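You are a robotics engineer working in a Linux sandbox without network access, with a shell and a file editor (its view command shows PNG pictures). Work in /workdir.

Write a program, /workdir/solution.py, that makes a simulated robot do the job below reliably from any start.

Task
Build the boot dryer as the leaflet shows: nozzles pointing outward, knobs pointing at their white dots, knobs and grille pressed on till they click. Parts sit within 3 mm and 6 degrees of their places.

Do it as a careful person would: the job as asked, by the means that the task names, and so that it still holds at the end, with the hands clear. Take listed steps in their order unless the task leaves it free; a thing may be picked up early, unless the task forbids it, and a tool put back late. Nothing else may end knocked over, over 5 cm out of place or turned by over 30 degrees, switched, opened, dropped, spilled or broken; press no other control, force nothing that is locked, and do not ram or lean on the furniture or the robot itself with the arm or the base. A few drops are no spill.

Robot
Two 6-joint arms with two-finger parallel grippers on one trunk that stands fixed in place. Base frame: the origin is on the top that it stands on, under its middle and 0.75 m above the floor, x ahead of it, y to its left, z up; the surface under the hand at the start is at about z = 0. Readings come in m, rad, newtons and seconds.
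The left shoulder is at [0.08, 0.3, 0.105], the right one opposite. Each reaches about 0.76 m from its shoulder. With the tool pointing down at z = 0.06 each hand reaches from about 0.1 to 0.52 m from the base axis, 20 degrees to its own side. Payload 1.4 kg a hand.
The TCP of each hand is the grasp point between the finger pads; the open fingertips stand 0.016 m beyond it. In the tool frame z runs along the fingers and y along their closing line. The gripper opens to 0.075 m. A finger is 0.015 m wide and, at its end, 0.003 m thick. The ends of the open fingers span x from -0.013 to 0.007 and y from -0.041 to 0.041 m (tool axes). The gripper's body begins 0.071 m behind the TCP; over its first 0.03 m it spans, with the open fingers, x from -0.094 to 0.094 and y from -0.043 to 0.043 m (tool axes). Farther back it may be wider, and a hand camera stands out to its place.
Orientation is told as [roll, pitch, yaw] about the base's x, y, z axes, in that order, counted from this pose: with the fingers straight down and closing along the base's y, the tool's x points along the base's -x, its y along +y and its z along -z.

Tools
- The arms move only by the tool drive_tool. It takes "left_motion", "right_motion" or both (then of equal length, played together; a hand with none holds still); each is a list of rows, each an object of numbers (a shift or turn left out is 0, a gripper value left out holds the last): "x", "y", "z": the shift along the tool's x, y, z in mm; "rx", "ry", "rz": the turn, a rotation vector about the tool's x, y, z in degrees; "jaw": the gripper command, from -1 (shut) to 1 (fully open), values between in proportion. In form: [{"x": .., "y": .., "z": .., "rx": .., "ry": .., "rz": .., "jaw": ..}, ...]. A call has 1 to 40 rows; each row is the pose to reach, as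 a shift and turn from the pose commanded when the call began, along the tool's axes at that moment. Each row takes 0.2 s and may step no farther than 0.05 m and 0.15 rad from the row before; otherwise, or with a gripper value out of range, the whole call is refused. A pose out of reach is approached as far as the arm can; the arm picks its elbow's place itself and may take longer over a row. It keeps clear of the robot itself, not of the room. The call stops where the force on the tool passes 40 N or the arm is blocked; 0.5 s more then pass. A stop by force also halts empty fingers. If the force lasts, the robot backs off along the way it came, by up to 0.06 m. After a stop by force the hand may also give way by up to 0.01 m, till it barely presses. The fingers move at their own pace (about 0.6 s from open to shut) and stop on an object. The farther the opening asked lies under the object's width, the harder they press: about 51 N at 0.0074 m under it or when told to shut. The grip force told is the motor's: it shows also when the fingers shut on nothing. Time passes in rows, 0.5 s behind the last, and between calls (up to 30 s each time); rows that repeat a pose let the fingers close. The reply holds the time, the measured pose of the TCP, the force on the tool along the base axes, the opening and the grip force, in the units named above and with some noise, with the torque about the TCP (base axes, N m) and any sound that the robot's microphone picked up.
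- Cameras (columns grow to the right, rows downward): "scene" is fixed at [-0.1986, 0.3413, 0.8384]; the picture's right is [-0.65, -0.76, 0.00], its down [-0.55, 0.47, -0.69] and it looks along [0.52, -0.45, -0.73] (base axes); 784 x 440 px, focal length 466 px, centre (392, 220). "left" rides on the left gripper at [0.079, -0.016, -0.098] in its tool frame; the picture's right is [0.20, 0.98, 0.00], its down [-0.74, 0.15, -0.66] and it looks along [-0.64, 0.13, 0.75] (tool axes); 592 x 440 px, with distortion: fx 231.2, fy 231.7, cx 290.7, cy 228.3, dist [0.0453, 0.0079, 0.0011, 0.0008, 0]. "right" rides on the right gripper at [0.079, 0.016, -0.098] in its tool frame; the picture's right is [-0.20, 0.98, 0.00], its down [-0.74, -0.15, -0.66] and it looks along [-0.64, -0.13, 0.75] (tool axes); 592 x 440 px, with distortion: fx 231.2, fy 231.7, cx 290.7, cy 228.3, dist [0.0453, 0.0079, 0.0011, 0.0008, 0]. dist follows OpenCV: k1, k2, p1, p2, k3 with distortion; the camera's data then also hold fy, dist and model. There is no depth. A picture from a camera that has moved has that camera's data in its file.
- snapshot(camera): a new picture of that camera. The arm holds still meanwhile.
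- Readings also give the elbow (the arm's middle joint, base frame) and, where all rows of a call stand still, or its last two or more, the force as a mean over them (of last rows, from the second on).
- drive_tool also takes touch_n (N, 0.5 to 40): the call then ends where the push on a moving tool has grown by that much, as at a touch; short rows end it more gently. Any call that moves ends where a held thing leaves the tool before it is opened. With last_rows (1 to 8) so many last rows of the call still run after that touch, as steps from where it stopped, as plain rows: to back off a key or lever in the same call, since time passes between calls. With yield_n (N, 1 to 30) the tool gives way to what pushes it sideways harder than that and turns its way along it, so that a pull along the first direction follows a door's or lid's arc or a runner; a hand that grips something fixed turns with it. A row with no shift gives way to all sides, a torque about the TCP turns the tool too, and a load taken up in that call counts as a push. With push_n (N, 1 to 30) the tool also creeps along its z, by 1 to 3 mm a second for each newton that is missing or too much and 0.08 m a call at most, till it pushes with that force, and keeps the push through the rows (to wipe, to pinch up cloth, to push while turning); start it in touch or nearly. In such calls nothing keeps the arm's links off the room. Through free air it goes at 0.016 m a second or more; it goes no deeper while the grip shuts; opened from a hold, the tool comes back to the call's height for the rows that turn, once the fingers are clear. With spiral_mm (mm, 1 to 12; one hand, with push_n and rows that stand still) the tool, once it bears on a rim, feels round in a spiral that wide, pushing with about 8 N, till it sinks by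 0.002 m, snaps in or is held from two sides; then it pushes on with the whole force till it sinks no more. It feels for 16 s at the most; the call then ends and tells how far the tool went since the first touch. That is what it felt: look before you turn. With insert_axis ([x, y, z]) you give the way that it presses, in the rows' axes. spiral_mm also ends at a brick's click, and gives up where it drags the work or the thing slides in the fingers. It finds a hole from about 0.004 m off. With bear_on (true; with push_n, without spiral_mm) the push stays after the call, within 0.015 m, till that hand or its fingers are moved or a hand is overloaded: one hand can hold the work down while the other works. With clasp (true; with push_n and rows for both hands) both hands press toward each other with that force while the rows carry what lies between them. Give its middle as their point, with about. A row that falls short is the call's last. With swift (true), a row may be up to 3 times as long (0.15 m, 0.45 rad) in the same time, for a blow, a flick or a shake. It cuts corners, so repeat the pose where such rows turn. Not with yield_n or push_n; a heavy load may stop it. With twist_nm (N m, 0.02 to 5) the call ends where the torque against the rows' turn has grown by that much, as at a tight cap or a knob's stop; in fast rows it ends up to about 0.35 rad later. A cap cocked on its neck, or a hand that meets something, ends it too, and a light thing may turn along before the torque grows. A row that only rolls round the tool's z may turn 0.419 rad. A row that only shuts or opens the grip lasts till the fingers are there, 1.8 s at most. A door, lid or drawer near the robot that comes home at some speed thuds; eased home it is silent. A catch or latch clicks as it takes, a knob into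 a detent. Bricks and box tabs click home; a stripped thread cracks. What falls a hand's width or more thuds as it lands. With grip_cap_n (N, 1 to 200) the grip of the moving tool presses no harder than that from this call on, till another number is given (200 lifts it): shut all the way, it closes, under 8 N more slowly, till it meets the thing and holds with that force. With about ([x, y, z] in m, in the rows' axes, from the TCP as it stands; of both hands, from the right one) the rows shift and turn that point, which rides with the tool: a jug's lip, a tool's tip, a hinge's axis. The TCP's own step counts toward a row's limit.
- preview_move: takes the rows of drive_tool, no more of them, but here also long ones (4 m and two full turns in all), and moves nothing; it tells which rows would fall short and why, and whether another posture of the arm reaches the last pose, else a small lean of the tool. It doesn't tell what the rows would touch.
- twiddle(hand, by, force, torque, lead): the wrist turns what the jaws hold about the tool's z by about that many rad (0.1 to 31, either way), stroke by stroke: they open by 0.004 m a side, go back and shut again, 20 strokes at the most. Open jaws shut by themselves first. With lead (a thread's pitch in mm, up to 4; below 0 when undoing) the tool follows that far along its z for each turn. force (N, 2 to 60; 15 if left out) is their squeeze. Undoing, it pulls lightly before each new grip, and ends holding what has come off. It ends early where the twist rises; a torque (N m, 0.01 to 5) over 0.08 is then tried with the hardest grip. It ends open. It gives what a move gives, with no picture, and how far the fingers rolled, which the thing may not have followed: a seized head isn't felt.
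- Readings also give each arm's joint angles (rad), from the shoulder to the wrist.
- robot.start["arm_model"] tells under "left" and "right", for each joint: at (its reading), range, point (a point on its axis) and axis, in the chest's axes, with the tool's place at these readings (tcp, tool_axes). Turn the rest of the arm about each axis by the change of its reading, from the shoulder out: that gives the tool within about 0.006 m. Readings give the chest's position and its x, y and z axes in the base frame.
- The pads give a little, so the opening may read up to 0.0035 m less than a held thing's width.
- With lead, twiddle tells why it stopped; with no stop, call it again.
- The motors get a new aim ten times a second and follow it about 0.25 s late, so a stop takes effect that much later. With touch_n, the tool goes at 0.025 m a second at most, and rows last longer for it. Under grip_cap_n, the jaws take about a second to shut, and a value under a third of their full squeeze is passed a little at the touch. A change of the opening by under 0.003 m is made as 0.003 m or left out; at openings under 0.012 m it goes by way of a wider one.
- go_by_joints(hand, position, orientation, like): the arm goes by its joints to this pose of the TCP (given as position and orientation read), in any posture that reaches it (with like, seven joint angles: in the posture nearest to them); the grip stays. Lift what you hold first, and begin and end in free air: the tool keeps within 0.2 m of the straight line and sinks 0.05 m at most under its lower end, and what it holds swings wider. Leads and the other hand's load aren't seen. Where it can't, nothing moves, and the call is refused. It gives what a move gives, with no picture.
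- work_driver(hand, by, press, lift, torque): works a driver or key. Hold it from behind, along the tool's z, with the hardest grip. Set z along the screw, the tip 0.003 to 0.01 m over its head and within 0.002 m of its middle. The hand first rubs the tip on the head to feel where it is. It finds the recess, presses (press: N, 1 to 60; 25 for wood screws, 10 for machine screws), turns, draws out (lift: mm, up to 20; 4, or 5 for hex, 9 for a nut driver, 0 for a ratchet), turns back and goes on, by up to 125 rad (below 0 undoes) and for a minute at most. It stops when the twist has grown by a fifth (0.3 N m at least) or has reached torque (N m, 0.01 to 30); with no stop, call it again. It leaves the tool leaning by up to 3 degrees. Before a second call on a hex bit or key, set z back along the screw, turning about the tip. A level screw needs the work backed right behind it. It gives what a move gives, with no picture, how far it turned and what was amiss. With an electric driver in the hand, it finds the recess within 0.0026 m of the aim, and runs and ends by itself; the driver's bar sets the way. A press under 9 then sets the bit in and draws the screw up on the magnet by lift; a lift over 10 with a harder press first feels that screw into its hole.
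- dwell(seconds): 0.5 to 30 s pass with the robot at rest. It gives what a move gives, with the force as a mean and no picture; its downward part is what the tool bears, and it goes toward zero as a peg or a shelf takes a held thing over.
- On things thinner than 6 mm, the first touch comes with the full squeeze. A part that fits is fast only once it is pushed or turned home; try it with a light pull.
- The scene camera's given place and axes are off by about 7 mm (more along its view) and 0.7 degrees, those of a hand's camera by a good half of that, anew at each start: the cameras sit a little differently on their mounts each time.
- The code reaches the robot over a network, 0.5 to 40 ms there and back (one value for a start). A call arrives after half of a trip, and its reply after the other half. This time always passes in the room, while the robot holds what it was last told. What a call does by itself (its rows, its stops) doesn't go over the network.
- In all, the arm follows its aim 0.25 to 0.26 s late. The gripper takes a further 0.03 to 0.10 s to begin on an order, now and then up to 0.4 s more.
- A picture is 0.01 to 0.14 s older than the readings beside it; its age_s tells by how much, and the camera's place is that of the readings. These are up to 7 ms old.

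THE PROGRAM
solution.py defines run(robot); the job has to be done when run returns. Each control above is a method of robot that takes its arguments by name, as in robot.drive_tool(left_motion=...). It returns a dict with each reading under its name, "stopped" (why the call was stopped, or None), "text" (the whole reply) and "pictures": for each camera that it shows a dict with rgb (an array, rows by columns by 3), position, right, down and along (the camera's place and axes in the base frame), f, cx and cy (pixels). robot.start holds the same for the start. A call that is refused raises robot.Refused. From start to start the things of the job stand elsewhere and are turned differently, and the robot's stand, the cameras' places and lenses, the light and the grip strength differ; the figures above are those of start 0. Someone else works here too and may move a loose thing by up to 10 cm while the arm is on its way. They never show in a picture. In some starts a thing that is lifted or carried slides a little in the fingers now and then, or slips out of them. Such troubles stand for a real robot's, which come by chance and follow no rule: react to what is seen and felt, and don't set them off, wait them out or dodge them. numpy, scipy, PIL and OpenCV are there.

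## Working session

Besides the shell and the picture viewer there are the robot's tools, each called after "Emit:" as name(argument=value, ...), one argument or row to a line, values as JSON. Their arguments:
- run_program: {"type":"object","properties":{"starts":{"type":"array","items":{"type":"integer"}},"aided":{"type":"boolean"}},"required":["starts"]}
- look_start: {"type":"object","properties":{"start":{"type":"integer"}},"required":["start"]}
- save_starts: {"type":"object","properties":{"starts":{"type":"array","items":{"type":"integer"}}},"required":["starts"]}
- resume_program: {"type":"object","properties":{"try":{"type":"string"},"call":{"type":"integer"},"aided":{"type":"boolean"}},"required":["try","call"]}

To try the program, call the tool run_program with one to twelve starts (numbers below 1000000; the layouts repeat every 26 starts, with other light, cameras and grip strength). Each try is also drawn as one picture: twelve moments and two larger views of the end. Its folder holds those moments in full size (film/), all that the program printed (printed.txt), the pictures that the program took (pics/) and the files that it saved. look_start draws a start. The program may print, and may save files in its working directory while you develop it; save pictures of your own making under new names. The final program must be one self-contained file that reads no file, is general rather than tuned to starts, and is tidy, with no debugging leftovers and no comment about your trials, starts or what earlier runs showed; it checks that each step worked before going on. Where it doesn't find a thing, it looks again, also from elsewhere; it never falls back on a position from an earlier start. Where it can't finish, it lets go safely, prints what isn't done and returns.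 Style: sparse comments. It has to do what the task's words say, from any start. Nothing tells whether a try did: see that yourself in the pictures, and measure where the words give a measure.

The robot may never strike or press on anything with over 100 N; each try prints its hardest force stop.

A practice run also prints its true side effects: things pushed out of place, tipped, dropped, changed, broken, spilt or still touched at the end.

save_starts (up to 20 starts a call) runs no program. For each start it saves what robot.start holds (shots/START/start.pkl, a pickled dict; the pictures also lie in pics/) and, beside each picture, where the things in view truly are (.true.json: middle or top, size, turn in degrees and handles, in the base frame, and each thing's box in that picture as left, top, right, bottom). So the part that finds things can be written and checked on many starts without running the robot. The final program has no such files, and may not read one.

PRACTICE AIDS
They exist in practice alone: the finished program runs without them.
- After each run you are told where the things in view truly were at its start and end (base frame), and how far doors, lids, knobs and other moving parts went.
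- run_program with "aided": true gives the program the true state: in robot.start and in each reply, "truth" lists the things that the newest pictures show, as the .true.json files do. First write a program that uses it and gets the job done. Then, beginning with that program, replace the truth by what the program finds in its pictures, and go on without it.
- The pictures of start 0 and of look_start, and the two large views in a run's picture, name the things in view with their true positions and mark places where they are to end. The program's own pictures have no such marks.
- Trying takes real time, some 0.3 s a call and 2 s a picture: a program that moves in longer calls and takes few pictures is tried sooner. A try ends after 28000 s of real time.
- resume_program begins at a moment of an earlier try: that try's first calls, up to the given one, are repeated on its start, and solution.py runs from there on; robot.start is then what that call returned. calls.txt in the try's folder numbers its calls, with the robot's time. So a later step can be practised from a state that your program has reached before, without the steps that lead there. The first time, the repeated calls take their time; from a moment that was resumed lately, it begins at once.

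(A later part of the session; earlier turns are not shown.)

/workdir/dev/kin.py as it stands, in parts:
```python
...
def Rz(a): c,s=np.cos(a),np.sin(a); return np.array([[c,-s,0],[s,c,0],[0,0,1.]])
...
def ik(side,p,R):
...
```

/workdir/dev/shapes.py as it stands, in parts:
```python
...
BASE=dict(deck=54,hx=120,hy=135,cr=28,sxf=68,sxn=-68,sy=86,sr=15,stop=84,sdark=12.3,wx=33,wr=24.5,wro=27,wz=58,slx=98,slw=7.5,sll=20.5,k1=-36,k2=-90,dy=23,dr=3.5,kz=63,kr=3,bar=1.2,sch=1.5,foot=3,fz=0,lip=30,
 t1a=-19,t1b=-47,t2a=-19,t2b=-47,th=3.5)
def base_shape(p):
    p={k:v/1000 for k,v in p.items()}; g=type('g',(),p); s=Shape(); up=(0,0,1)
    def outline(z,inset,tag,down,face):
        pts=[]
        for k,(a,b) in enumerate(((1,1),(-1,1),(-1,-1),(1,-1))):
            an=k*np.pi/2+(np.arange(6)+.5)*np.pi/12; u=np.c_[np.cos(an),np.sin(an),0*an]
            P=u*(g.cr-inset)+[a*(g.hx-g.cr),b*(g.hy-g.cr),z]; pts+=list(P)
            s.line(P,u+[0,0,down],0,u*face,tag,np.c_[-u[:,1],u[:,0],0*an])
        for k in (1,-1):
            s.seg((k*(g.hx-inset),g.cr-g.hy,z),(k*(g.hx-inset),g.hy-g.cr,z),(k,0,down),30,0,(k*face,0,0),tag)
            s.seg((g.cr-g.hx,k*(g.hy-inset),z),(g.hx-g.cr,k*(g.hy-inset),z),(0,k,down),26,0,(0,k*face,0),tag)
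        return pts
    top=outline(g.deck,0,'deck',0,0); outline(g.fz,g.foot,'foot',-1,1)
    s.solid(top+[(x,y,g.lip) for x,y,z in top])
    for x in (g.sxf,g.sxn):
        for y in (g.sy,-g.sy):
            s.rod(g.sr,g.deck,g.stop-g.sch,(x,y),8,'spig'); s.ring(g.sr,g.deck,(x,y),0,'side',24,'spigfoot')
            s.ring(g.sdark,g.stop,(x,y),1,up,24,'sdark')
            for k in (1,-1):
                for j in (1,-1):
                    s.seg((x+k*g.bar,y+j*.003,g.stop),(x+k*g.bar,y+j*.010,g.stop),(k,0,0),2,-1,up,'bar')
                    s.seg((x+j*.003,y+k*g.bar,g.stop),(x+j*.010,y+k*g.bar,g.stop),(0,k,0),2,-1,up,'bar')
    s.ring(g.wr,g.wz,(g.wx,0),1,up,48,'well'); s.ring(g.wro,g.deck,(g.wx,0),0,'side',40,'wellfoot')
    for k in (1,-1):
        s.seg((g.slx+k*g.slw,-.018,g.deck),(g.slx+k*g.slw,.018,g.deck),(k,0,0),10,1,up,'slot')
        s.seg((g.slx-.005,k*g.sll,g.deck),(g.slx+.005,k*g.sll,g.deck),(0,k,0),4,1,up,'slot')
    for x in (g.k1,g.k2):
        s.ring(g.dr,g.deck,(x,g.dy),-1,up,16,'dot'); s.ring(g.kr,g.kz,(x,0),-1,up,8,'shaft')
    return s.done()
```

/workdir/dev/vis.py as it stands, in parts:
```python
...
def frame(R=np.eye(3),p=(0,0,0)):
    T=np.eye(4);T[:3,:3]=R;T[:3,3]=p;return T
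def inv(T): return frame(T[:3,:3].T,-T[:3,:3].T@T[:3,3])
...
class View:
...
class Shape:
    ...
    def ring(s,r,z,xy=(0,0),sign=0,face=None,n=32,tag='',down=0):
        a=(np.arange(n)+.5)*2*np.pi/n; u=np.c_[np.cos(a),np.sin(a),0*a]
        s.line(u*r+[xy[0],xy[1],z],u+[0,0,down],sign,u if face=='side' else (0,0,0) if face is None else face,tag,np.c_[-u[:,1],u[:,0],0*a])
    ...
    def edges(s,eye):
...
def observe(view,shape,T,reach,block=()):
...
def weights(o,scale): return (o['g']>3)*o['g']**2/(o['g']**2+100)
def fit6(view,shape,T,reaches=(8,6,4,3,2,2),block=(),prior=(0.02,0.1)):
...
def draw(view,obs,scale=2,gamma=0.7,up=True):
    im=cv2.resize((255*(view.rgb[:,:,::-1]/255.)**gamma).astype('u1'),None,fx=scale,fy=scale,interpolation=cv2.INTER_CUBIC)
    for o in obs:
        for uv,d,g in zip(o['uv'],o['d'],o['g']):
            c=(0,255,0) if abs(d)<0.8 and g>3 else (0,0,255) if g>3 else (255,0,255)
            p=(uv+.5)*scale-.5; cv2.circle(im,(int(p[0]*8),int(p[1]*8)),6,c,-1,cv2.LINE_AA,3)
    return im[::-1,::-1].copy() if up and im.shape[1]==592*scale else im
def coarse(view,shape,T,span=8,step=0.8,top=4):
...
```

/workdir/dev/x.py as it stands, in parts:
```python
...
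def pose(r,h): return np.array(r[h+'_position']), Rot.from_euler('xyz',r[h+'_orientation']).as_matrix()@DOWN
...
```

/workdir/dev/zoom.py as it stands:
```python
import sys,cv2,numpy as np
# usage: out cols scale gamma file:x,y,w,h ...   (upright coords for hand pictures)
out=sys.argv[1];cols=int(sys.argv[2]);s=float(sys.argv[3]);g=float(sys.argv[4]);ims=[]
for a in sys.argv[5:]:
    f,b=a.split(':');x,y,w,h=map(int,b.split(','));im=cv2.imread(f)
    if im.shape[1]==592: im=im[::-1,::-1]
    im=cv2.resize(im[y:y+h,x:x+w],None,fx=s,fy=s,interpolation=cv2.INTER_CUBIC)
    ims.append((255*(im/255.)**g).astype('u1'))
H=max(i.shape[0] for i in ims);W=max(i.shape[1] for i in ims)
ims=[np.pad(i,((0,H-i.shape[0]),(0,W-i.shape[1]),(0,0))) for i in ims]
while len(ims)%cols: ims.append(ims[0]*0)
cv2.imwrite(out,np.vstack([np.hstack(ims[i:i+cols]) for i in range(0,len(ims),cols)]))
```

View /workdir/v/a.png

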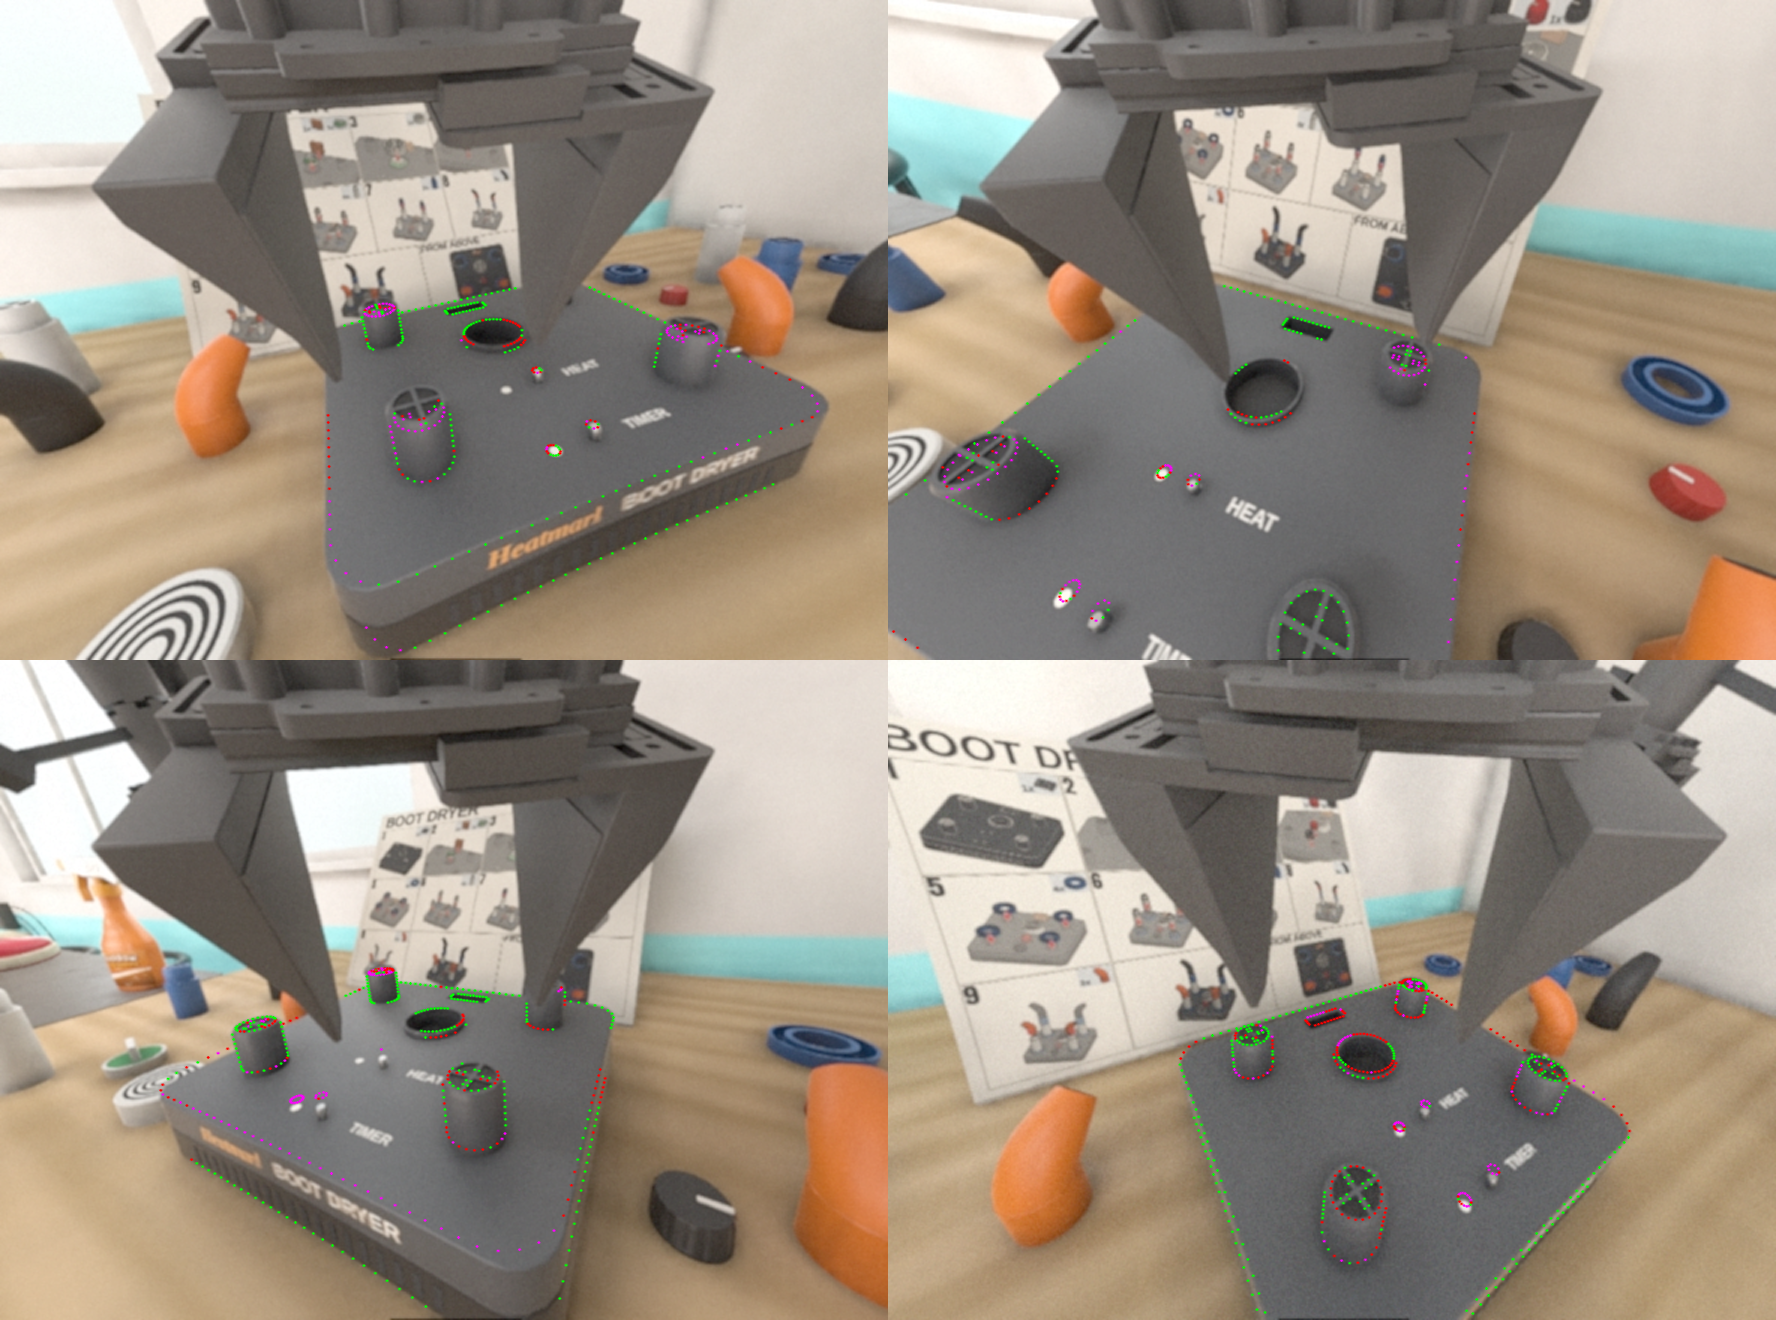

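```bash
cd /workdir; cat > dev/ba.py <<'E'
from shapes import *
def ba(make,par,free,views,Ts,reaches,verbose=True,posefree=True,block=None,sig=3.):
    par=dict(par); Ts=list(Ts)
    for reach in reaches:
        sh=make(par); alt=[make({**par,k:par[k]+0.05}) for k in free]; n=len(free); items=[]
        for j,(v,T) in enumerate(zip(views,Ts)):
            o=observe(v,sh,T,reach,block[j] if block else ()); eye=inv(T)[:3,3]; P0=sh.edges(eye)[0][o['idx']]
            A=np.stack([(((a.edges(eye)[0][o['idx']]-P0)@T[:3,:3].T)*o['G']).sum(1)/0.05 for a in alt],1)
            J=np.c_[o['G'],np.cross(o['X'],o['G'])]*(1. if posefree else 0.)
            items.append([o,A,J,np.zeros(6)])
        x=np.zeros(n)
        for sc in (reach/2,reach/3,reach/4,reach/4):
            S=np.eye(n)/sig**2; b=np.zeros(n); keep=[]
            for o,A,J,y in items:
                r=o['d']-A@x-J@y; w=weights(o,0)/(1+(r/max(sc,0.4))**2)**2
                Hi=np.linalg.inv(J.T@(J*w[:,None])+np.diag([1e4]*3+[1e2]*3)); B=J.T@(A*w[:,None]); c=J.T@(w*o['d'])
                S+=A.T@(A*w[:,None])-B.T@Hi@B; b+=A.T@(w*o['d'])-B.T@Hi@c; keep.append((Hi,B,c))
            x=np.linalg.solve(S,b)
            for it,(Hi,B,c) in zip(items,keep): it[3]=Hi@(c-B@x)
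        for k,d in zip(free,x): par[k]+=d
        Ts=[frame(rv(y[3:]),y[:3])@T for T,(o,A,J,y) in zip(Ts,items)]
    sh=make(par); obs=[observe(v,sh,T,2,block[j] if block else ()) for j,(v,T) in enumerate(zip(views,Ts))]
    if verbose:
        print({k:round(float(par[k]),2) for k in free})
        tag=np.concatenate([o['tag'] for o in obs]); d=np.concatenate([o['d'] for o in obs]); g=np.concatenate([o['g'] for o in obs])
        for t in np.unique(tag):
            m=tag==t; k=m&(g>4)
            if k.any(): print('  ',t,m.sum(),'found %.2f'%(k.sum()/m.sum()),'med %.2f mad %.2f g %.0f'%(np.median(d[k]),np.median(np.abs(d[k]-np.median(d[k])))*1.48,np.median(g[k])))
    return par,Ts,obs
E
cat > /tmp/b2.py <<'E'
import sys; sys.path.insert(0,'dev')
from ba import *
import pickle,time
np.set_printoptions(precision=1,suppress=True,linewidth=160)
L=pickle.load(open('runs/007_start1/log.pkl','rb')); masks=pickle.load(open('d1/masks.pkl','rb')); T=pickle.load(open('d1/T.pkl','rb'))
ids=list(T); views=[]
for i in ids:
    v=View(L[i][2]['pictures'][L[i][1]]); v.free=masks[L[i][1]]; views.append(v)
free='deck cr sxf sxn sy sr sdark wx wr wro wz slx slw sll k1 k2 dy dr kz kr bar foot stop'.split()
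par=dict(BASE,deck=50,wz=54,kz=59); Ts=[T[i] for i in ids]
for rep in range(3):
    sh=base_shape(par); new=[]
    for v,T0 in zip(views,Ts):
        res=[fit6(v,sh,T,(8,6,4,4,3,2)) for T in coarse(v,sh,T0,2.4,0.6,3)+[T0]]; new.append(max(res,key=lambda r:r[1]['good'].sum())[0])
    par,Ts,obs=ba(base_shape,par,free,views,new,(8,6,5,4,4,3,3,2,2),rep==2)
pickle.dump((par,dict(zip(ids,Ts))),open('d1/T2.pkl','wb'))
ims=[draw(views[i],[obs[i]],1.5) for i in (0,3,5,27)]
cv2.imwrite('v/a.png',np.vstack([np.hstack(ims[:2]),np.hstack(ims[2:])]))
E
python3 /tmp/b2.py
```

```text
{'deck': 45.73, 'cr': 22.31, 'sxf': 68.44, 'sxn': -68.21, 'sy': 85.5, 'sr': 15.3, 'sdark': 11.68, 'wx': 30.02, 'wr': 23.66, 'wro': 15.84, 'wz': 52.5, 'slx': 97.53, 'slw': 7.08, 'sll': 20.57, 'k1': -37.77, 'k2': -92.07, 'dy': 22.99, 'dr': 2.99, 'kz': 53.2, 'kr': 2.61, 'bar': 1.42, 'foot': -0.09, 'stop': 80.34}
   bar 2026 found 0.72 med 0.10 mad 0.38 g 15
   deck 4163 found 0.93 med 0.02 mad 0.46 g 20
   dot 1201 found 1.00 med 0.05 mad 0.37 g 79
   foot 2004 found 0.91 med 0.02 mad 0.27 g 19
   sdark 3032 found 0.95 med 0.03 mad 0.38 g 22
   shaft 599 found 0.99 med 0.15 mad 0.58 g 47
   slot 973 found 0.99 med -0.00 mad 0.19 g 33
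   spig 2171 found 0.78 med -0.02 mad 0.46 g 10
   spigfoot 1569 found 0.87 med 0.07 mad 0.40 g 11
   well 1395 found 1.00 med -0.04 mad 0.22 g 24
   wellfoot 579 found 0.82 med -0.02 mad 1.01 g 20
```

View /workdir/v/a.png

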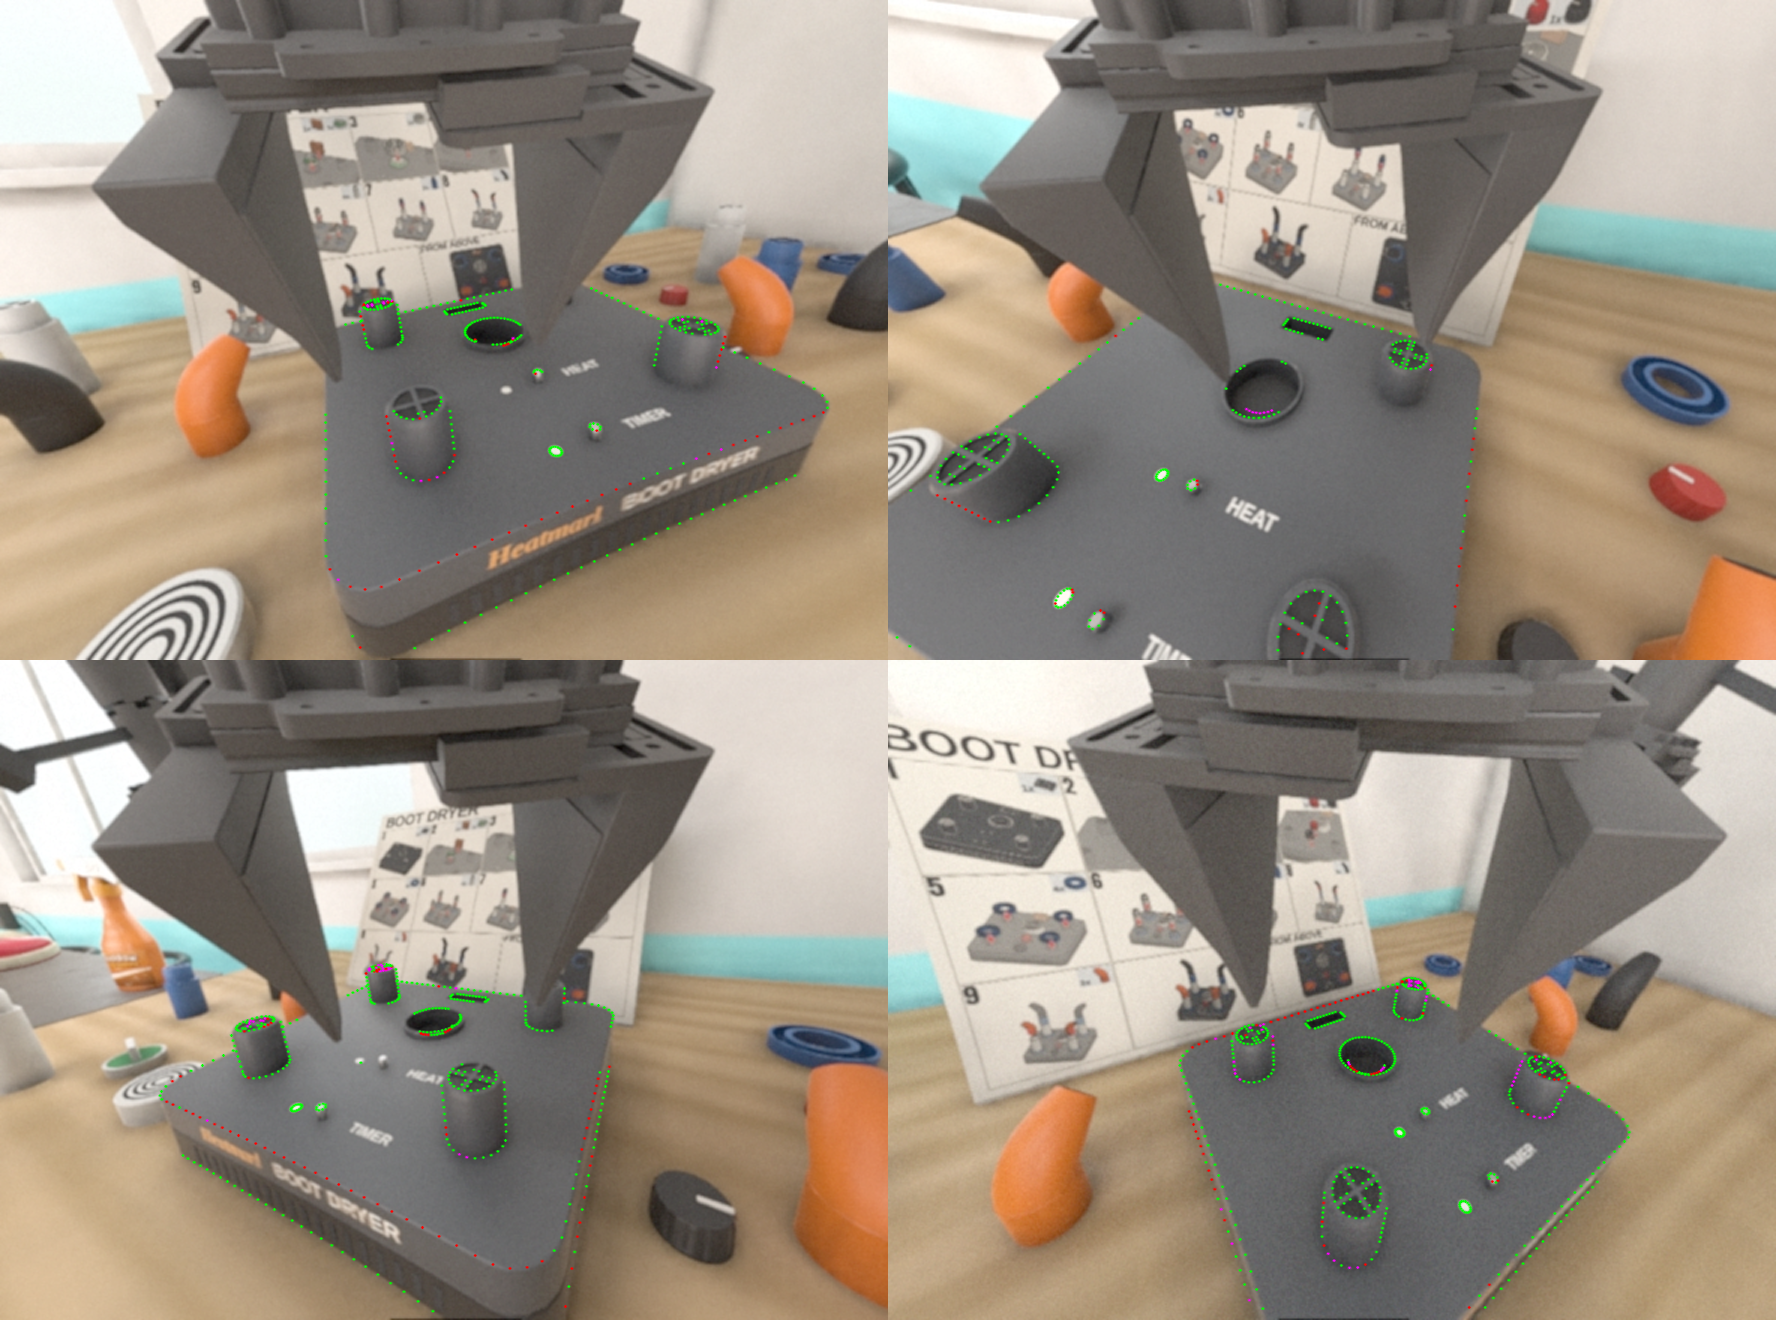

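```bash
cd /workdir; python3 - <<'E'
s=open('dev/shapes.py').read()
s=s.replace("top=outline(g.deck,0,'deck',0,0); outline(g.fz,g.foot,'foot',-1,1)","top=outline(g.deck-g.bz,g.bi,'deckfar',0,-1); outline(g.deck-g.nz,g.ni,'decknear',0,1); outline(g.fz,g.foot,'foot',-1,1)")
s=s.replace("t1a=-19","bi=0.3,bz=0.,ni=0.5,nz=0.,sz=84,t1a=-19")
s=s.replace("s.ring(g.wro,g.deck,(g.wx,0),0,'side',40,'wellfoot')","s.ring(g.wro,g.deck,(g.wx,0),1,'side',40,'wellfoot',-1)")
s=s.replace("s.ring(g.sr,g.deck,(x,y),0,'side',24,'spigfoot')","s.ring(g.sr,g.deck,(x,y),0,'side',24,'spigfoot',-1)")
open('dev/shapes.py','w').write(s)
E
cat > /tmp/b3.py <<'E'
import sys; sys.path.insert(0,'dev')
from ba import *
import pickle,time
np.set_printoptions(precision=1,suppress=True,linewidth=160)
L=pickle.load(open('runs/007_start1/log.pkl','rb')); masks=pickle.load(open('d1/masks.pkl','rb')); par,T=pickle.load(open('d1/T2.pkl','rb'))
ids=list(T); views=[]
for i in ids:
    v=View(L[i][2]['pictures'][L[i][1]]); v.free=masks[L[i][1]]; views.append(v)
par={**BASE,**par}; dz=84-par['stop']
for k in ('deck','wz','kz','stop','fz'): par[k]+=dz
par['wro']=26; par['foot']=0
Ts=[T[i]@frame(p=(0,0,-dz/1000)) for i in ids]
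free='deck cr sxf sxn sy sr sdark wx wr wro wz slx slw sll k1 k2 dy dr kz kr bar fz bi bz ni nz'.split()
for sel in ('all','left','right'):
    k=[j for j,i in enumerate(ids) if sel in ('all',L[i][1])]
    p2,T2,obs=ba(base_shape,par,free,[views[j] for j in k],[Ts[j] for j in k],(3,3,3,2,2,2),sel=='all')
    if sel=='all': pickle.dump((p2,dict(zip(ids,T2))),open('d1/T3.pkl','wb'))
    else: print(sel,{k:round(float(p2[k]),1) for k in free})
E
python3 /tmp/b3.py
```

```text
{'deck': 49.74, 'cr': 22.3, 'sxf': 68.37, 'sxn': -68.05, 'sy': 85.38, 'sr': 15.37, 'sdark': 11.66, 'wx': 30.1, 'wr': 23.62, 'wro': 27.17, 'wz': 56.14, 'slx': 96.98, 'slw': 7.05, 'sll': 20.63, 'k1': -37.76, 'k2': -91.96, 'dy': 22.96, 'dr': 3.04, 'kz': 56.95, 'kr': 2.6, 'bar': 1.43, 'fz': 4.11, 'bi': 0.4, 'bz': 0.43, 'ni': 0.21, 'nz': 1.46}
   bar 2025 found 0.72 med 0.10 mad 0.37 g 16
   deckfar 2164 found 0.96 med 0.01 mad 0.24 g 30
   decknear 1994 found 0.90 med 0.04 mad 0.49 g 12
   dot 1201 found 1.00 med 0.07 mad 0.27 g 79
   foot 2000 found 0.91 med 0.02 mad 0.29 g 19
   sdark 3033 found 0.95 med 0.03 mad 0.37 g 22
   shaft 598 found 0.99 med 0.16 mad 0.56 g 47
   slot 972 found 1.00 med -0.00 mad 0.17 g 33
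   spig 2163 found 0.77 med -0.09 mad 0.43 g 10
   spigfoot 1568 found 0.86 med 0.19 mad 0.39 g 11
   well 1397 found 1.00 med -0.04 mad 0.22 g 25
   wellfoot 550 found 0.97 med 0.04 mad 0.29 g 13
left {'deck': 49.6, 'cr': 22.6, 'sxf': 68.5, 'sxn': -68.0, 'sy': 85.2, 'sr': 15.4, 'sdark': 11.7, 'wx': 30.0, 'wr': 23.7, 'wro': 27.2, 'wz': 56.3, 'slx': 97.3, 'slw': 7.0, 'sll': 20.4, 'k1': -37.6, 'k2': -91.8, 'dy': 22.6, 'dr': 3.1, 'kz': 56.4, 'kr': 2.7, 'bar': 1.5, 'fz': 4.4, 'bi': 0.5, 'bz': 0.3, 'ni': 0.3, 'nz': 1.8}
right {'deck': 49.4, 'cr': 21.8, 'sxf': 68.3, 'sxn': -68.0, 'sy': 85.4, 'sr': 15.3, 'sdark': 11.6, 'wx': 30.2, 'wr': 23.5, 'wro': 27.0, 'wz': 55.8, 'slx': 96.9, 'slw': 7.0, 'sll': 20.8, 'k1': -37.7, 'k2': -92.0, 'dy': 23.5, 'dr': 3.1, 'kz': 57.3, 'kr': 2.6, 'bar': 1.4, 'fz': 3.6, 'bi': 0.4, 'bz': 0.3, 'ni': 0.2, 'nz': 1.0}
```

```bash
cd /workdir; cat > /tmp/e.py <<'E'
import sys; sys.path.insert(0,'dev')
from ba import *
from x import pose
import pickle,time
np.set_printoptions(precision=1,suppress=True,linewidth=160)
L=pickle.load(open('runs/007_start1/log.pkl','rb')); par,T=pickle.load(open('d1/T3.pkl','rb'))
M={}
for h in ('left','right'):
    A=[]
    for s in range(26):
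        if s==7: continue
        d=pickle.load(open(f'shots/{s}/start.pkl','rb')); p,R=pose(d,h); A.append(inv(frame(R,p))@View(d['pictures'][h]).read)
    m=np.mean(A,0); u,_,vt=np.linalg.svd(m[:3,:3]); m[:3,:3]=u@vt; M[h]=m; print(h,np.round(m,4).tolist(),np.std(A,0)[:3,3]*1000)
pickle.dump(M,open('d1/mount.pkl','wb'))
W=frame(Rz(0),(0.334,-0.008,0)); prev=None
for i in T:
    h=L[i][1]; side=1 if h=='left' else -1; v=View(L[i][2]['pictures'][h])
    A=v.read@inv(M[h]); B=W@inv(T[i])@inv(M[h]); q=ik(side,A[:3,3],A[:3,:3]); q2=ik(side,B[:3,3],B[:3,:3])
    print(i,h[0],np.degrees(q),'d',np.sign(q-prev).astype(int) if prev is not None else '','err',(q2-q)*1000,'tcp',(B[:3,3]-A[:3,3])*1000); prev=q
E
python3 /tmp/e.py
```

```text
left [[0.2029, -0.7384, -0.6431, 0.0786], [0.9792, 0.1529, 0.1334, -0.0162], [-0.0001, -0.6568, 0.7541, -0.0975], [0.0, 0.0, 0.0, 1.0]] [0.6 0.6 0.1]
right [[-0.2029, -0.7385, -0.643, 0.0786], [0.9792, -0.1533, -0.1329, 0.0162], [-0.0005, -0.6565, 0.7543, -0.0976], [0.0, 0.0, 0.0, 1.0]] [0.9 0.9 0.1]
6 r [66.6 27.3 66.6 79.  20.7 72.3] d  err [ 17.   -3.   28.1 -11.6  45.4  38. ] tcp [-0.1 -1.2 -5.1]
7 r [ 31.  -10.6 103.4  60.7 -16.8 -29.3] d [-1 -1  1 -1 -1 -1] err [11.8  9.6 -4.9 -0.3 46.5 30.3] tcp [ 2.7 -2.  -2. ]
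8 r [ 43.8 -34.  126.6  59.   -1.6  -2.5] d [ 1 -1  1 -1  1  1] err [ 0.3 -1.   9.9 -6.8 37.2 18.3] tcp [ 3.5 -4.  -2.5]
9 r [39.1 24.  66.5 82.8  0.   4.1] d [-1  1 -1  1  1  1] err [ 7.  -0.2  9.6 -7.2 38.  26.8] tcp [ 1.7 -2.  -2.3]
10 r [49.2 -3.9 99.1 67.9  9.2 27.5] d [ 1 -1  1 -1  1  1] err [ 8.7 -4.3 14.9 -5.3 42.7 28. ] tcp [ 1.8 -3.5 -2.5]
11 r [ 50.7 -19.1 118.8  50.2   5.    8.5] d [ 1 -1  1 -1 -1 -1] err [ 5.   1.2 10.7 -7.  44.8 23.6] tcp [ 3.5 -3.7 -2.9]
12 r [ 37.8 -26.7 122.2  55.8   2.4   4.9] d [-1 -1  1  1 -1 -1] err [ 7.1 -5.  10.6 -5.6 39.9 23.9] tcp [ 1.7 -3.7 -1.8]
13 r [35.1  2.  95.3 77.1  1.8 13.9] d [-1  1 -1  1 -1  1] err [  7.6 -10.2  17.2 -10.2  41.2  26.8] tcp [ 1.  -3.9 -1.9]
14 r [ 34.8 -25.2 114.5  68.    4.   11.4] d [-1 -1  1 -1  1 -1] err [ 1.5 -9.2 12.9 -3.9 35.7 24.7] tcp [ 1.2 -4.7 -1.8]
15 r [ 22.8  -3.4  86.2  84.   -7.6 -31.3] d [-1  1 -1  1 -1 -1] err [ 6.6  0.2  2.5 -5.  38.6 30. ] tcp [ 1.6 -3.3 -0.5]
16 r [49.2 -2.  89.2 69.2 12.4 27.1] d [ 1  1  1 -1  1  1] err [ 7.  -4.3 15.2 -5.9 40.5 25.9] tcp [ 2.  -3.2 -2.3]
17 r [ 19.6  -6.9 106.6  64.1 -19.1 -46.7] d [-1 -1  1 -1 -1 -1] err [ 6.9  9.9 -2.8 -5.3 39.  29.3] tcp [ 2.6 -3.1 -2.3]
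18 r [ 23.2 -31.1 109.2  72.1 -19.3 -31.6] d [ 1 -1  1  1 -1  1] err [  0.    0.3   8.2 -10.6  34.7  23.5] tcp [ 3.2 -3.9 -2.7]
19 r [ 41.2 -10.8  93.7  80.6   4.1  14.9] d [ 1  1 -1  1  1  1] err [ 7.4 -8.3 14.5 -5.6 40.7 29. ] tcp [ 1.5 -3.8 -1.8]
20 r [ 27.9 -12.9 112.6  65.3  -9.5 -30.8] d [-1 -1  1 -1 -1 -1] err [ 5.8  3.   3.7 -5.9 39.6 26.5] tcp [ 2.1 -3.7 -1.7]
21 r [ 52.  -19.2 117.9  60.8   3.6   9.8] d [ 1 -1  1 -1  1  1] err [ 5.  -0.3 10.7 -6.2 41.9 24.1] tcp [ 3.3 -3.5 -2.6]
22 r [28.  -8.6 98.7 77.7 -1.7 -9.8] d [-1  1 -1  1 -1 -1] err [ 3.5 -5.3 12.6 -9.9 36.5 25.2] tcp [ 1.5 -3.9 -1.8]
23 r [33.1 -8.  98.8 69.6 -1.7 -3.2] d [ 1  1  1 -1  1  1] err [ 1.9 -3.3 10.6 -7.  37.3 23.6] tcp [ 2.  -4.2 -1.9]
24 r [36.5 13.9 67.  83.9 -1.  -1.8] d [ 1  1 -1  1  1  1] err [  1.5  -4.   16.  -12.8  35.9  24.7] tcp [ 2.9 -3.4 -2.5]
25 r [ 30.4  -6.6 105.4  63.4  -4.4 -13.7] d [-1 -1  1 -1 -1 -1] err [ 6.6  1.6  2.   0.1 41.9 27.4] tcp [ 1.5 -3.8 -1. ]
26 r [ 43.1 -32.8 119.7  61.8  -4.2  -6.7] d [ 1 -1  1 -1  1  1] err [ 7.3  0.2  9.1 -7.3 40.8 21.2] tcp [ 3.1 -3.  -2.5]
27 r [37.3 -7.3 91.2 84.8 -1.4 -5.1] d [-1  1 -1  1  1  1] err [ 10.1  -6.2  14.8 -11.4  37.7  28.6] tcp [ 1.4 -2.3 -2.2]
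55 l [-20.4 -11.7  96.3  69.2  11.8  23.5] d [-1 -1  1 -1  1  1] err [ 41.1  61.7 -28.   32.3  15.9  28.5] tcp [ 7.3  7.9 -9.2]
56 l [-32.6  -2.5  93.4  83.1   1.7  13.1] d [-1  1 -1  1 -1 -1] err [ 50.1  49.2 -28.7  36.7   2.6  42.8] tcp [ 7.2 11.2 -3.4]
57 l [-43.1  13.1  85.   77.3  -3.6 -37.8] d [-1  1 -1 -1 -1 -1] err [ 50.   27.2 -10.4  37.9   4.   43.7] tcp [ 6.3 16.5 -4.6]
58 l [-49.9 -16.2  95.4  81.1  -6.5 -20.8] d [-1 -1  1  1 -1  1] err [93.4 13.4 16.5 15.  30.2 82.6] tcp [ 9.6 16.8 -7.7]
59 l [-47.6  -4.5 101.3  72.4  -4.5 -19.8] d [ 1  1  1 -1  1  1] err [61.8 28.2 -5.7 30.1  7.  59.3] tcp [ 8.2 15.7 -5. ]
60 l [-47.8  -1.3  89.3  68.3  -1.4  -2.5] d [-1  1 -1 -1  1  1] err [61.2 32.9 -9.  32.8 21.  48.2] tcp [10.3 14.8 -8.6]
61 l [-44.  -15.4 105.5  71.2  -8.9 -26.9] d [ 1 -1  1  1 -1 -1] err [77.1 24.6  5.7 14.9 27.3 74.7] tcp [ 7.3 15.4 -7.5]
62 l [-29.4  18.   70.9  84.9   1.8  20.9] d [ 1  1 -1  1  1  1] err [ 29.7  64.8 -65.1  57.3   0.6  26.8] tcp [ 7.2  8.5 -4.5]
63 l [-25.8  -8.6 108.6  60.3   5.1  15.3] d [ 1 -1  1 -1  1 -1] err [ 40.5  65.6 -34.7  33.1  12.4  37.8] tcp [ 6.9  8.5 -7.9]
64 l [-27.8 -11.1  96.9  82.5   5.1  22.4] d [-1 -1 -1  1  1  1] err [ 53.   51.5 -19.8  29.7   7.3  44. ] tcp [ 6.6 10.3 -5.5]
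65 l [-37.1 -20.3 115.4  58.5   4.7  10.5] d [-1 -1  1 -1 -1 -1] err [ 71.2  55.7 -16.6  26.4  28.6  57.9] tcp [ 9.4 12.1 -8.9]
66 l [-24.9  -2.4  95.4  69.9   5.4  17.4] d [ 1  1 -1  1  1  1] err [ 35.   59.8 -36.9  38.    9.8  31. ] tcp [ 6.3  7.9 -6.9]
67 l [-39.  -15.4 104.8  68.3   7.7  18.5] d [-1 -1  1 -1  1  1] err [ 66.9  51.1 -14.7  30.2  23.   53.8] tcp [ 9.5 11.5 -8.5]
68 l [-57.6   1.2  92.3  75.   -7.8 -36.2] d [-1  1 -1  1 -1 -1] err [64.8 10.5 12.  26.4  9.6 60.2] tcp [10.1 18.5 -5.9]
69 l [-38.  -21.9 105.6  75.9  -4.4 -10.4] d [ 1 -1  1  1  1  1] err [81.8 32.   4.6 14.2 25.9 75.8] tcp [ 7.2 13.8 -7.6]
70 l [-30.3 -12.7  96.1  71.4  11.8  23.2] d [ 1  1 -1 -1  1  1] err [ 46.4  55.5 -21.3  34.6  19.9  40.5] tcp [ 7.3  8.1 -9. ]
71 l [-39.    2.3  91.3  80.    0.4  -1.8] d [-1  1 -1  1 -1 -1] err [ 54.2  40.5 -20.   33.9   4.8  48.9] tcp [ 8.1 13.3 -4.5]
72 l [-30.1 -12.6 111.5  62.2   3.2  10.7] d [ 1 -1  1 -1  1  1] err [ 50.9  58.8 -23.8  26.6  14.6  45.1] tcp [ 7.1 10.1 -7.7]
73 l [-48.3  -5.1  99.9  73.4  -1.1  -7.7] d [-1  1 -1  1 -1 -1] err [66.8 31.3 -5.3 29.  12.1 60.8] tcp [ 9.5 15.1 -5.8]
74 l [-57.2 -14.9 118.   46.4 -10.  -16.4] d [-1 -1  1 -1 -1 -1] err [80.6 27.4  1.1 20.8 40.8 66.2] tcp [12.2 16.  -9.8]
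75 l [-40.   -3.1 104.2  47.4  -1.2  -1.4] d [ 1  1 -1  1  1  1] err [ 49.7  48.2 -26.2  36.2  25.5  38. ] tcp [ 8.7 11.8 -9.9]
76 l [-45.1   7.2  86.8  83.8  -1.3 -43.4] d [-1  1 -1  1 -1 -1] err [54.8 20.6 -1.2 34.7 -0.2 47.3] tcp [ 6.5 16.8 -3.9]
```

```bash
cd /workdir; cat > /tmp/e2.py <<'E'
import sys; sys.path.insert(0,'dev')
from ba import *
from scipy.optimize import least_squares
import pickle,time
np.set_printoptions(precision=1,suppress=True,linewidth=160)
L=pickle.load(open('runs/007_start1/log.pkl','rb')); par,T=pickle.load(open('d1/T3.pkl','rb')); M=pickle.load(open('d1/mount.pkl','rb'))
W=frame(Rz(0),(0.334,-0.008,0))
def tw(x): return frame(rv(x[3:]),x[:3])
def F(side,q): p,R=fk(side,q); return frame(R,p)
def tau(side,q):
    # gravity torques of a rough mass model
    def U(q):
        R=Rz(q[0])@Ry(q[1]); p=R@[0,0,0.264]; u=1.4*p[2]/2; R=R@Ry(q[2]); p2=p+R@[-0.06,0,0.245]; u+=1.0*(p[2]+p2[2])/2+0.45*p2[2]
        R=R@Ry(q[3]); p3=p2+R@[0,0,.074]; u+=0.4*p3[2]; R=R@Rx(q[4])@Rz(q[5]); u+=0.7*(p3+R@[0.01,0,0.07])[2]; return 9.81*u
    return -np.array([(U(q+1e-5*e)-U(q))/1e-5 for e in np.eye(6)])
for h,side in (('right',-1),('left',1)):
    D=[];prev=None
    for i in T:
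        if L[i][1]!=h: continue
        v=View(L[i][2]['pictures'][h]); A=v.read@inv(M[h]); q=ik(side,A[:3,3],A[:3,:3])
        D.append((q,np.sign(q-prev) if prev is not None else 0*q,W@inv(T[i]),tau(side,q))); prev=q
    for name,on in (('dq+mount',[0,1,1,0,0]),('+sag',[0,1,1,1,0]),('+base',[1,1,1,0,0]),('+base+sag',[1,1,1,1,0]),('all',[1,1,1,1,1])):
        sig=np.r_[[0.01]*3,[0.02]*3,[0.05]*6,[0.004]*3,[0.01]*3,[0.003]*3,[0.02]*3,[0.01]*6]*np.repeat(on,6)
        def res(z,raw=False):
            x=z*sig; out=[]
            for q,s,C,t in D:
                S=frame(p=(0.06,0.3*side,0)); P=S@tw(x[:6])@inv(S)@F(side,q+x[6:12]+x[18:24]*t+x[24:30]*s)@tw(x[12:18])@M[h]
                E=inv(P@inv(M[h]))@C@inv(M[h]); out.append(np.r_[E[:3,3]*1000,Rot.from_matrix(E[:3,:3]).as_rotvec()*1000])
            out=np.array(out)
            return out if raw else np.r_[(out/[.5,.5,.5,3,3,3]).ravel(),z]
        z=least_squares(res,np.zeros(30)).x; x=z*sig*1000
        print(h,name,'rms',res(z,True).std(0)); 
        if name in ('all','+sag','+base+sag'): print('   base',x[:6],'dq',x[6:12],'mount',x[12:18],'\n   sag',x[18:24],'lash',x[24:])
    print(np.array([d[3] for d in D]).min(0),np.array([d[3] for d in D]).max(0))
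E
python3 /tmp/e2.py
```

```text
right dq+mount rms [0.6 0.7 0.8 2.6 3.2 2.3]
right +sag rms [0.5 0.6 0.7 2.5 2.5 2.3]
   base [0. 0. 0. 0. 0. 0.] dq [ 13.3   0.8 -30.1   5.2  35.6  30.6] mount [ 1.1 -3.   2.4  6.7 -3.4  2. ] 
   sag [-0.   0.8  4.6  4.   9.4 -0. ] lash [0. 0. 0. 0. 0. 0.]
right +base rms [0.4 0.7 0.4 1.9 2.4 1.9]
right +base+sag rms [0.3 0.6 0.4 1.7 1.9 1.7]
   base [  1.3   2.7   1.5   2.7 -19.    0.8] dq [ 5.3  7.2  2.9 -7.6 32.  26.9] mount [ 1.2 -4.4  2.5 -1.1  1.7  2.3] 
   sag [-0.   1.   1.2  9.5 20.9 -0. ] lash [0. 0. 0. 0. 0. 0.]
right all rms [0.3 0.3 0.4 1.2 1.5 1.4]
   base [  1.1   2.1   0.4   2.5 -22.2   0.6] dq [ 4.  14.2  2.1 -5.5 30.1 26.5] mount [ 1.2 -4.4  2.1 -1.6  2.5  2.3] 
   sag [ 0.   0.6  0.4  6.2 14.3  0.1] lash [-2.3 -0.1  0.  -0.7 -1.3 -1.8]
[-0.   0.8  4.9  0.1 -0.1 -0. ] [-0.   9.   5.6  0.6  0.1  0. ]
left dq+mount rms [1.5 1.7 1.6 3.4 2.4 3. ]
left +sag rms [1.4 1.6 1.  4.1 4.3 2.8]
   base [0. 0. 0. 0. 0. 0.] dq [ 15.8  28.5 -51.1  47.2  -3.1  11.9] mount [-5.9  9.9  5.7  7.9 -1.1 -2.2] 
   sag [-0.  -2.   7.5  9.3 -1.5  0.2] lash [0. 0. 0. 0. 0. 0.]
left +base rms [0.3 0.5 0.4 2.  1.6 2.7]
left +base+sag rms [0.3 0.5 0.3 1.7 1.3 2.7]
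   base [17.2  1.5 -4.4  1.6  1.5 -1. ] dq [ -6.5 -12.9  -8.7  63.8   1.  -10.8] mount [-1.3  5.8  3.  -1.  -0.8 -2. ] 
   sag [ 0.   0.7  1.8  4.1 18.2 -0.1] lash [0. 0. 0. 0. 0. 0.]
left all rms [0.2 0.3 0.3 1.3 0.9 1.4]
   base [16.3  1.9 -4.5  0.5 -0.2 -1. ] dq [ -6.   -5.9 -15.4  64.9   1.3  -9.9] mount [-1.4  5.9  3.2 -0.9 -1.3 -2. ] 
   sag [-0.   0.6  2.1  3.5 11.2  0.2] lash [-2.7 -0.4  0.1 -0.3 -1.3 -1.2]
[-0.   2.   5.   0.  -0.1 -0. ] [-0.   7.6  5.7  0.6  0.1  0. ]
```

```bash
cd /workdir; python3 dev/zoom.py v/a.png 4 3 0.7 d1/037_part_right.png:410,280,160,150 d1/039_part_right.png:200,200,160,150  d1/006_base_right.png:90,200,160,150 d1/080_part_left.png:40,60,160,150 d1/080_part_left.png:50,230,160,150 d1/080_part_left.png:240,210,160,150 d1/083_part_left.png:210,170,160,150 d1/028_part_right.png:440,110,150,180
```

```text
(no output)
```

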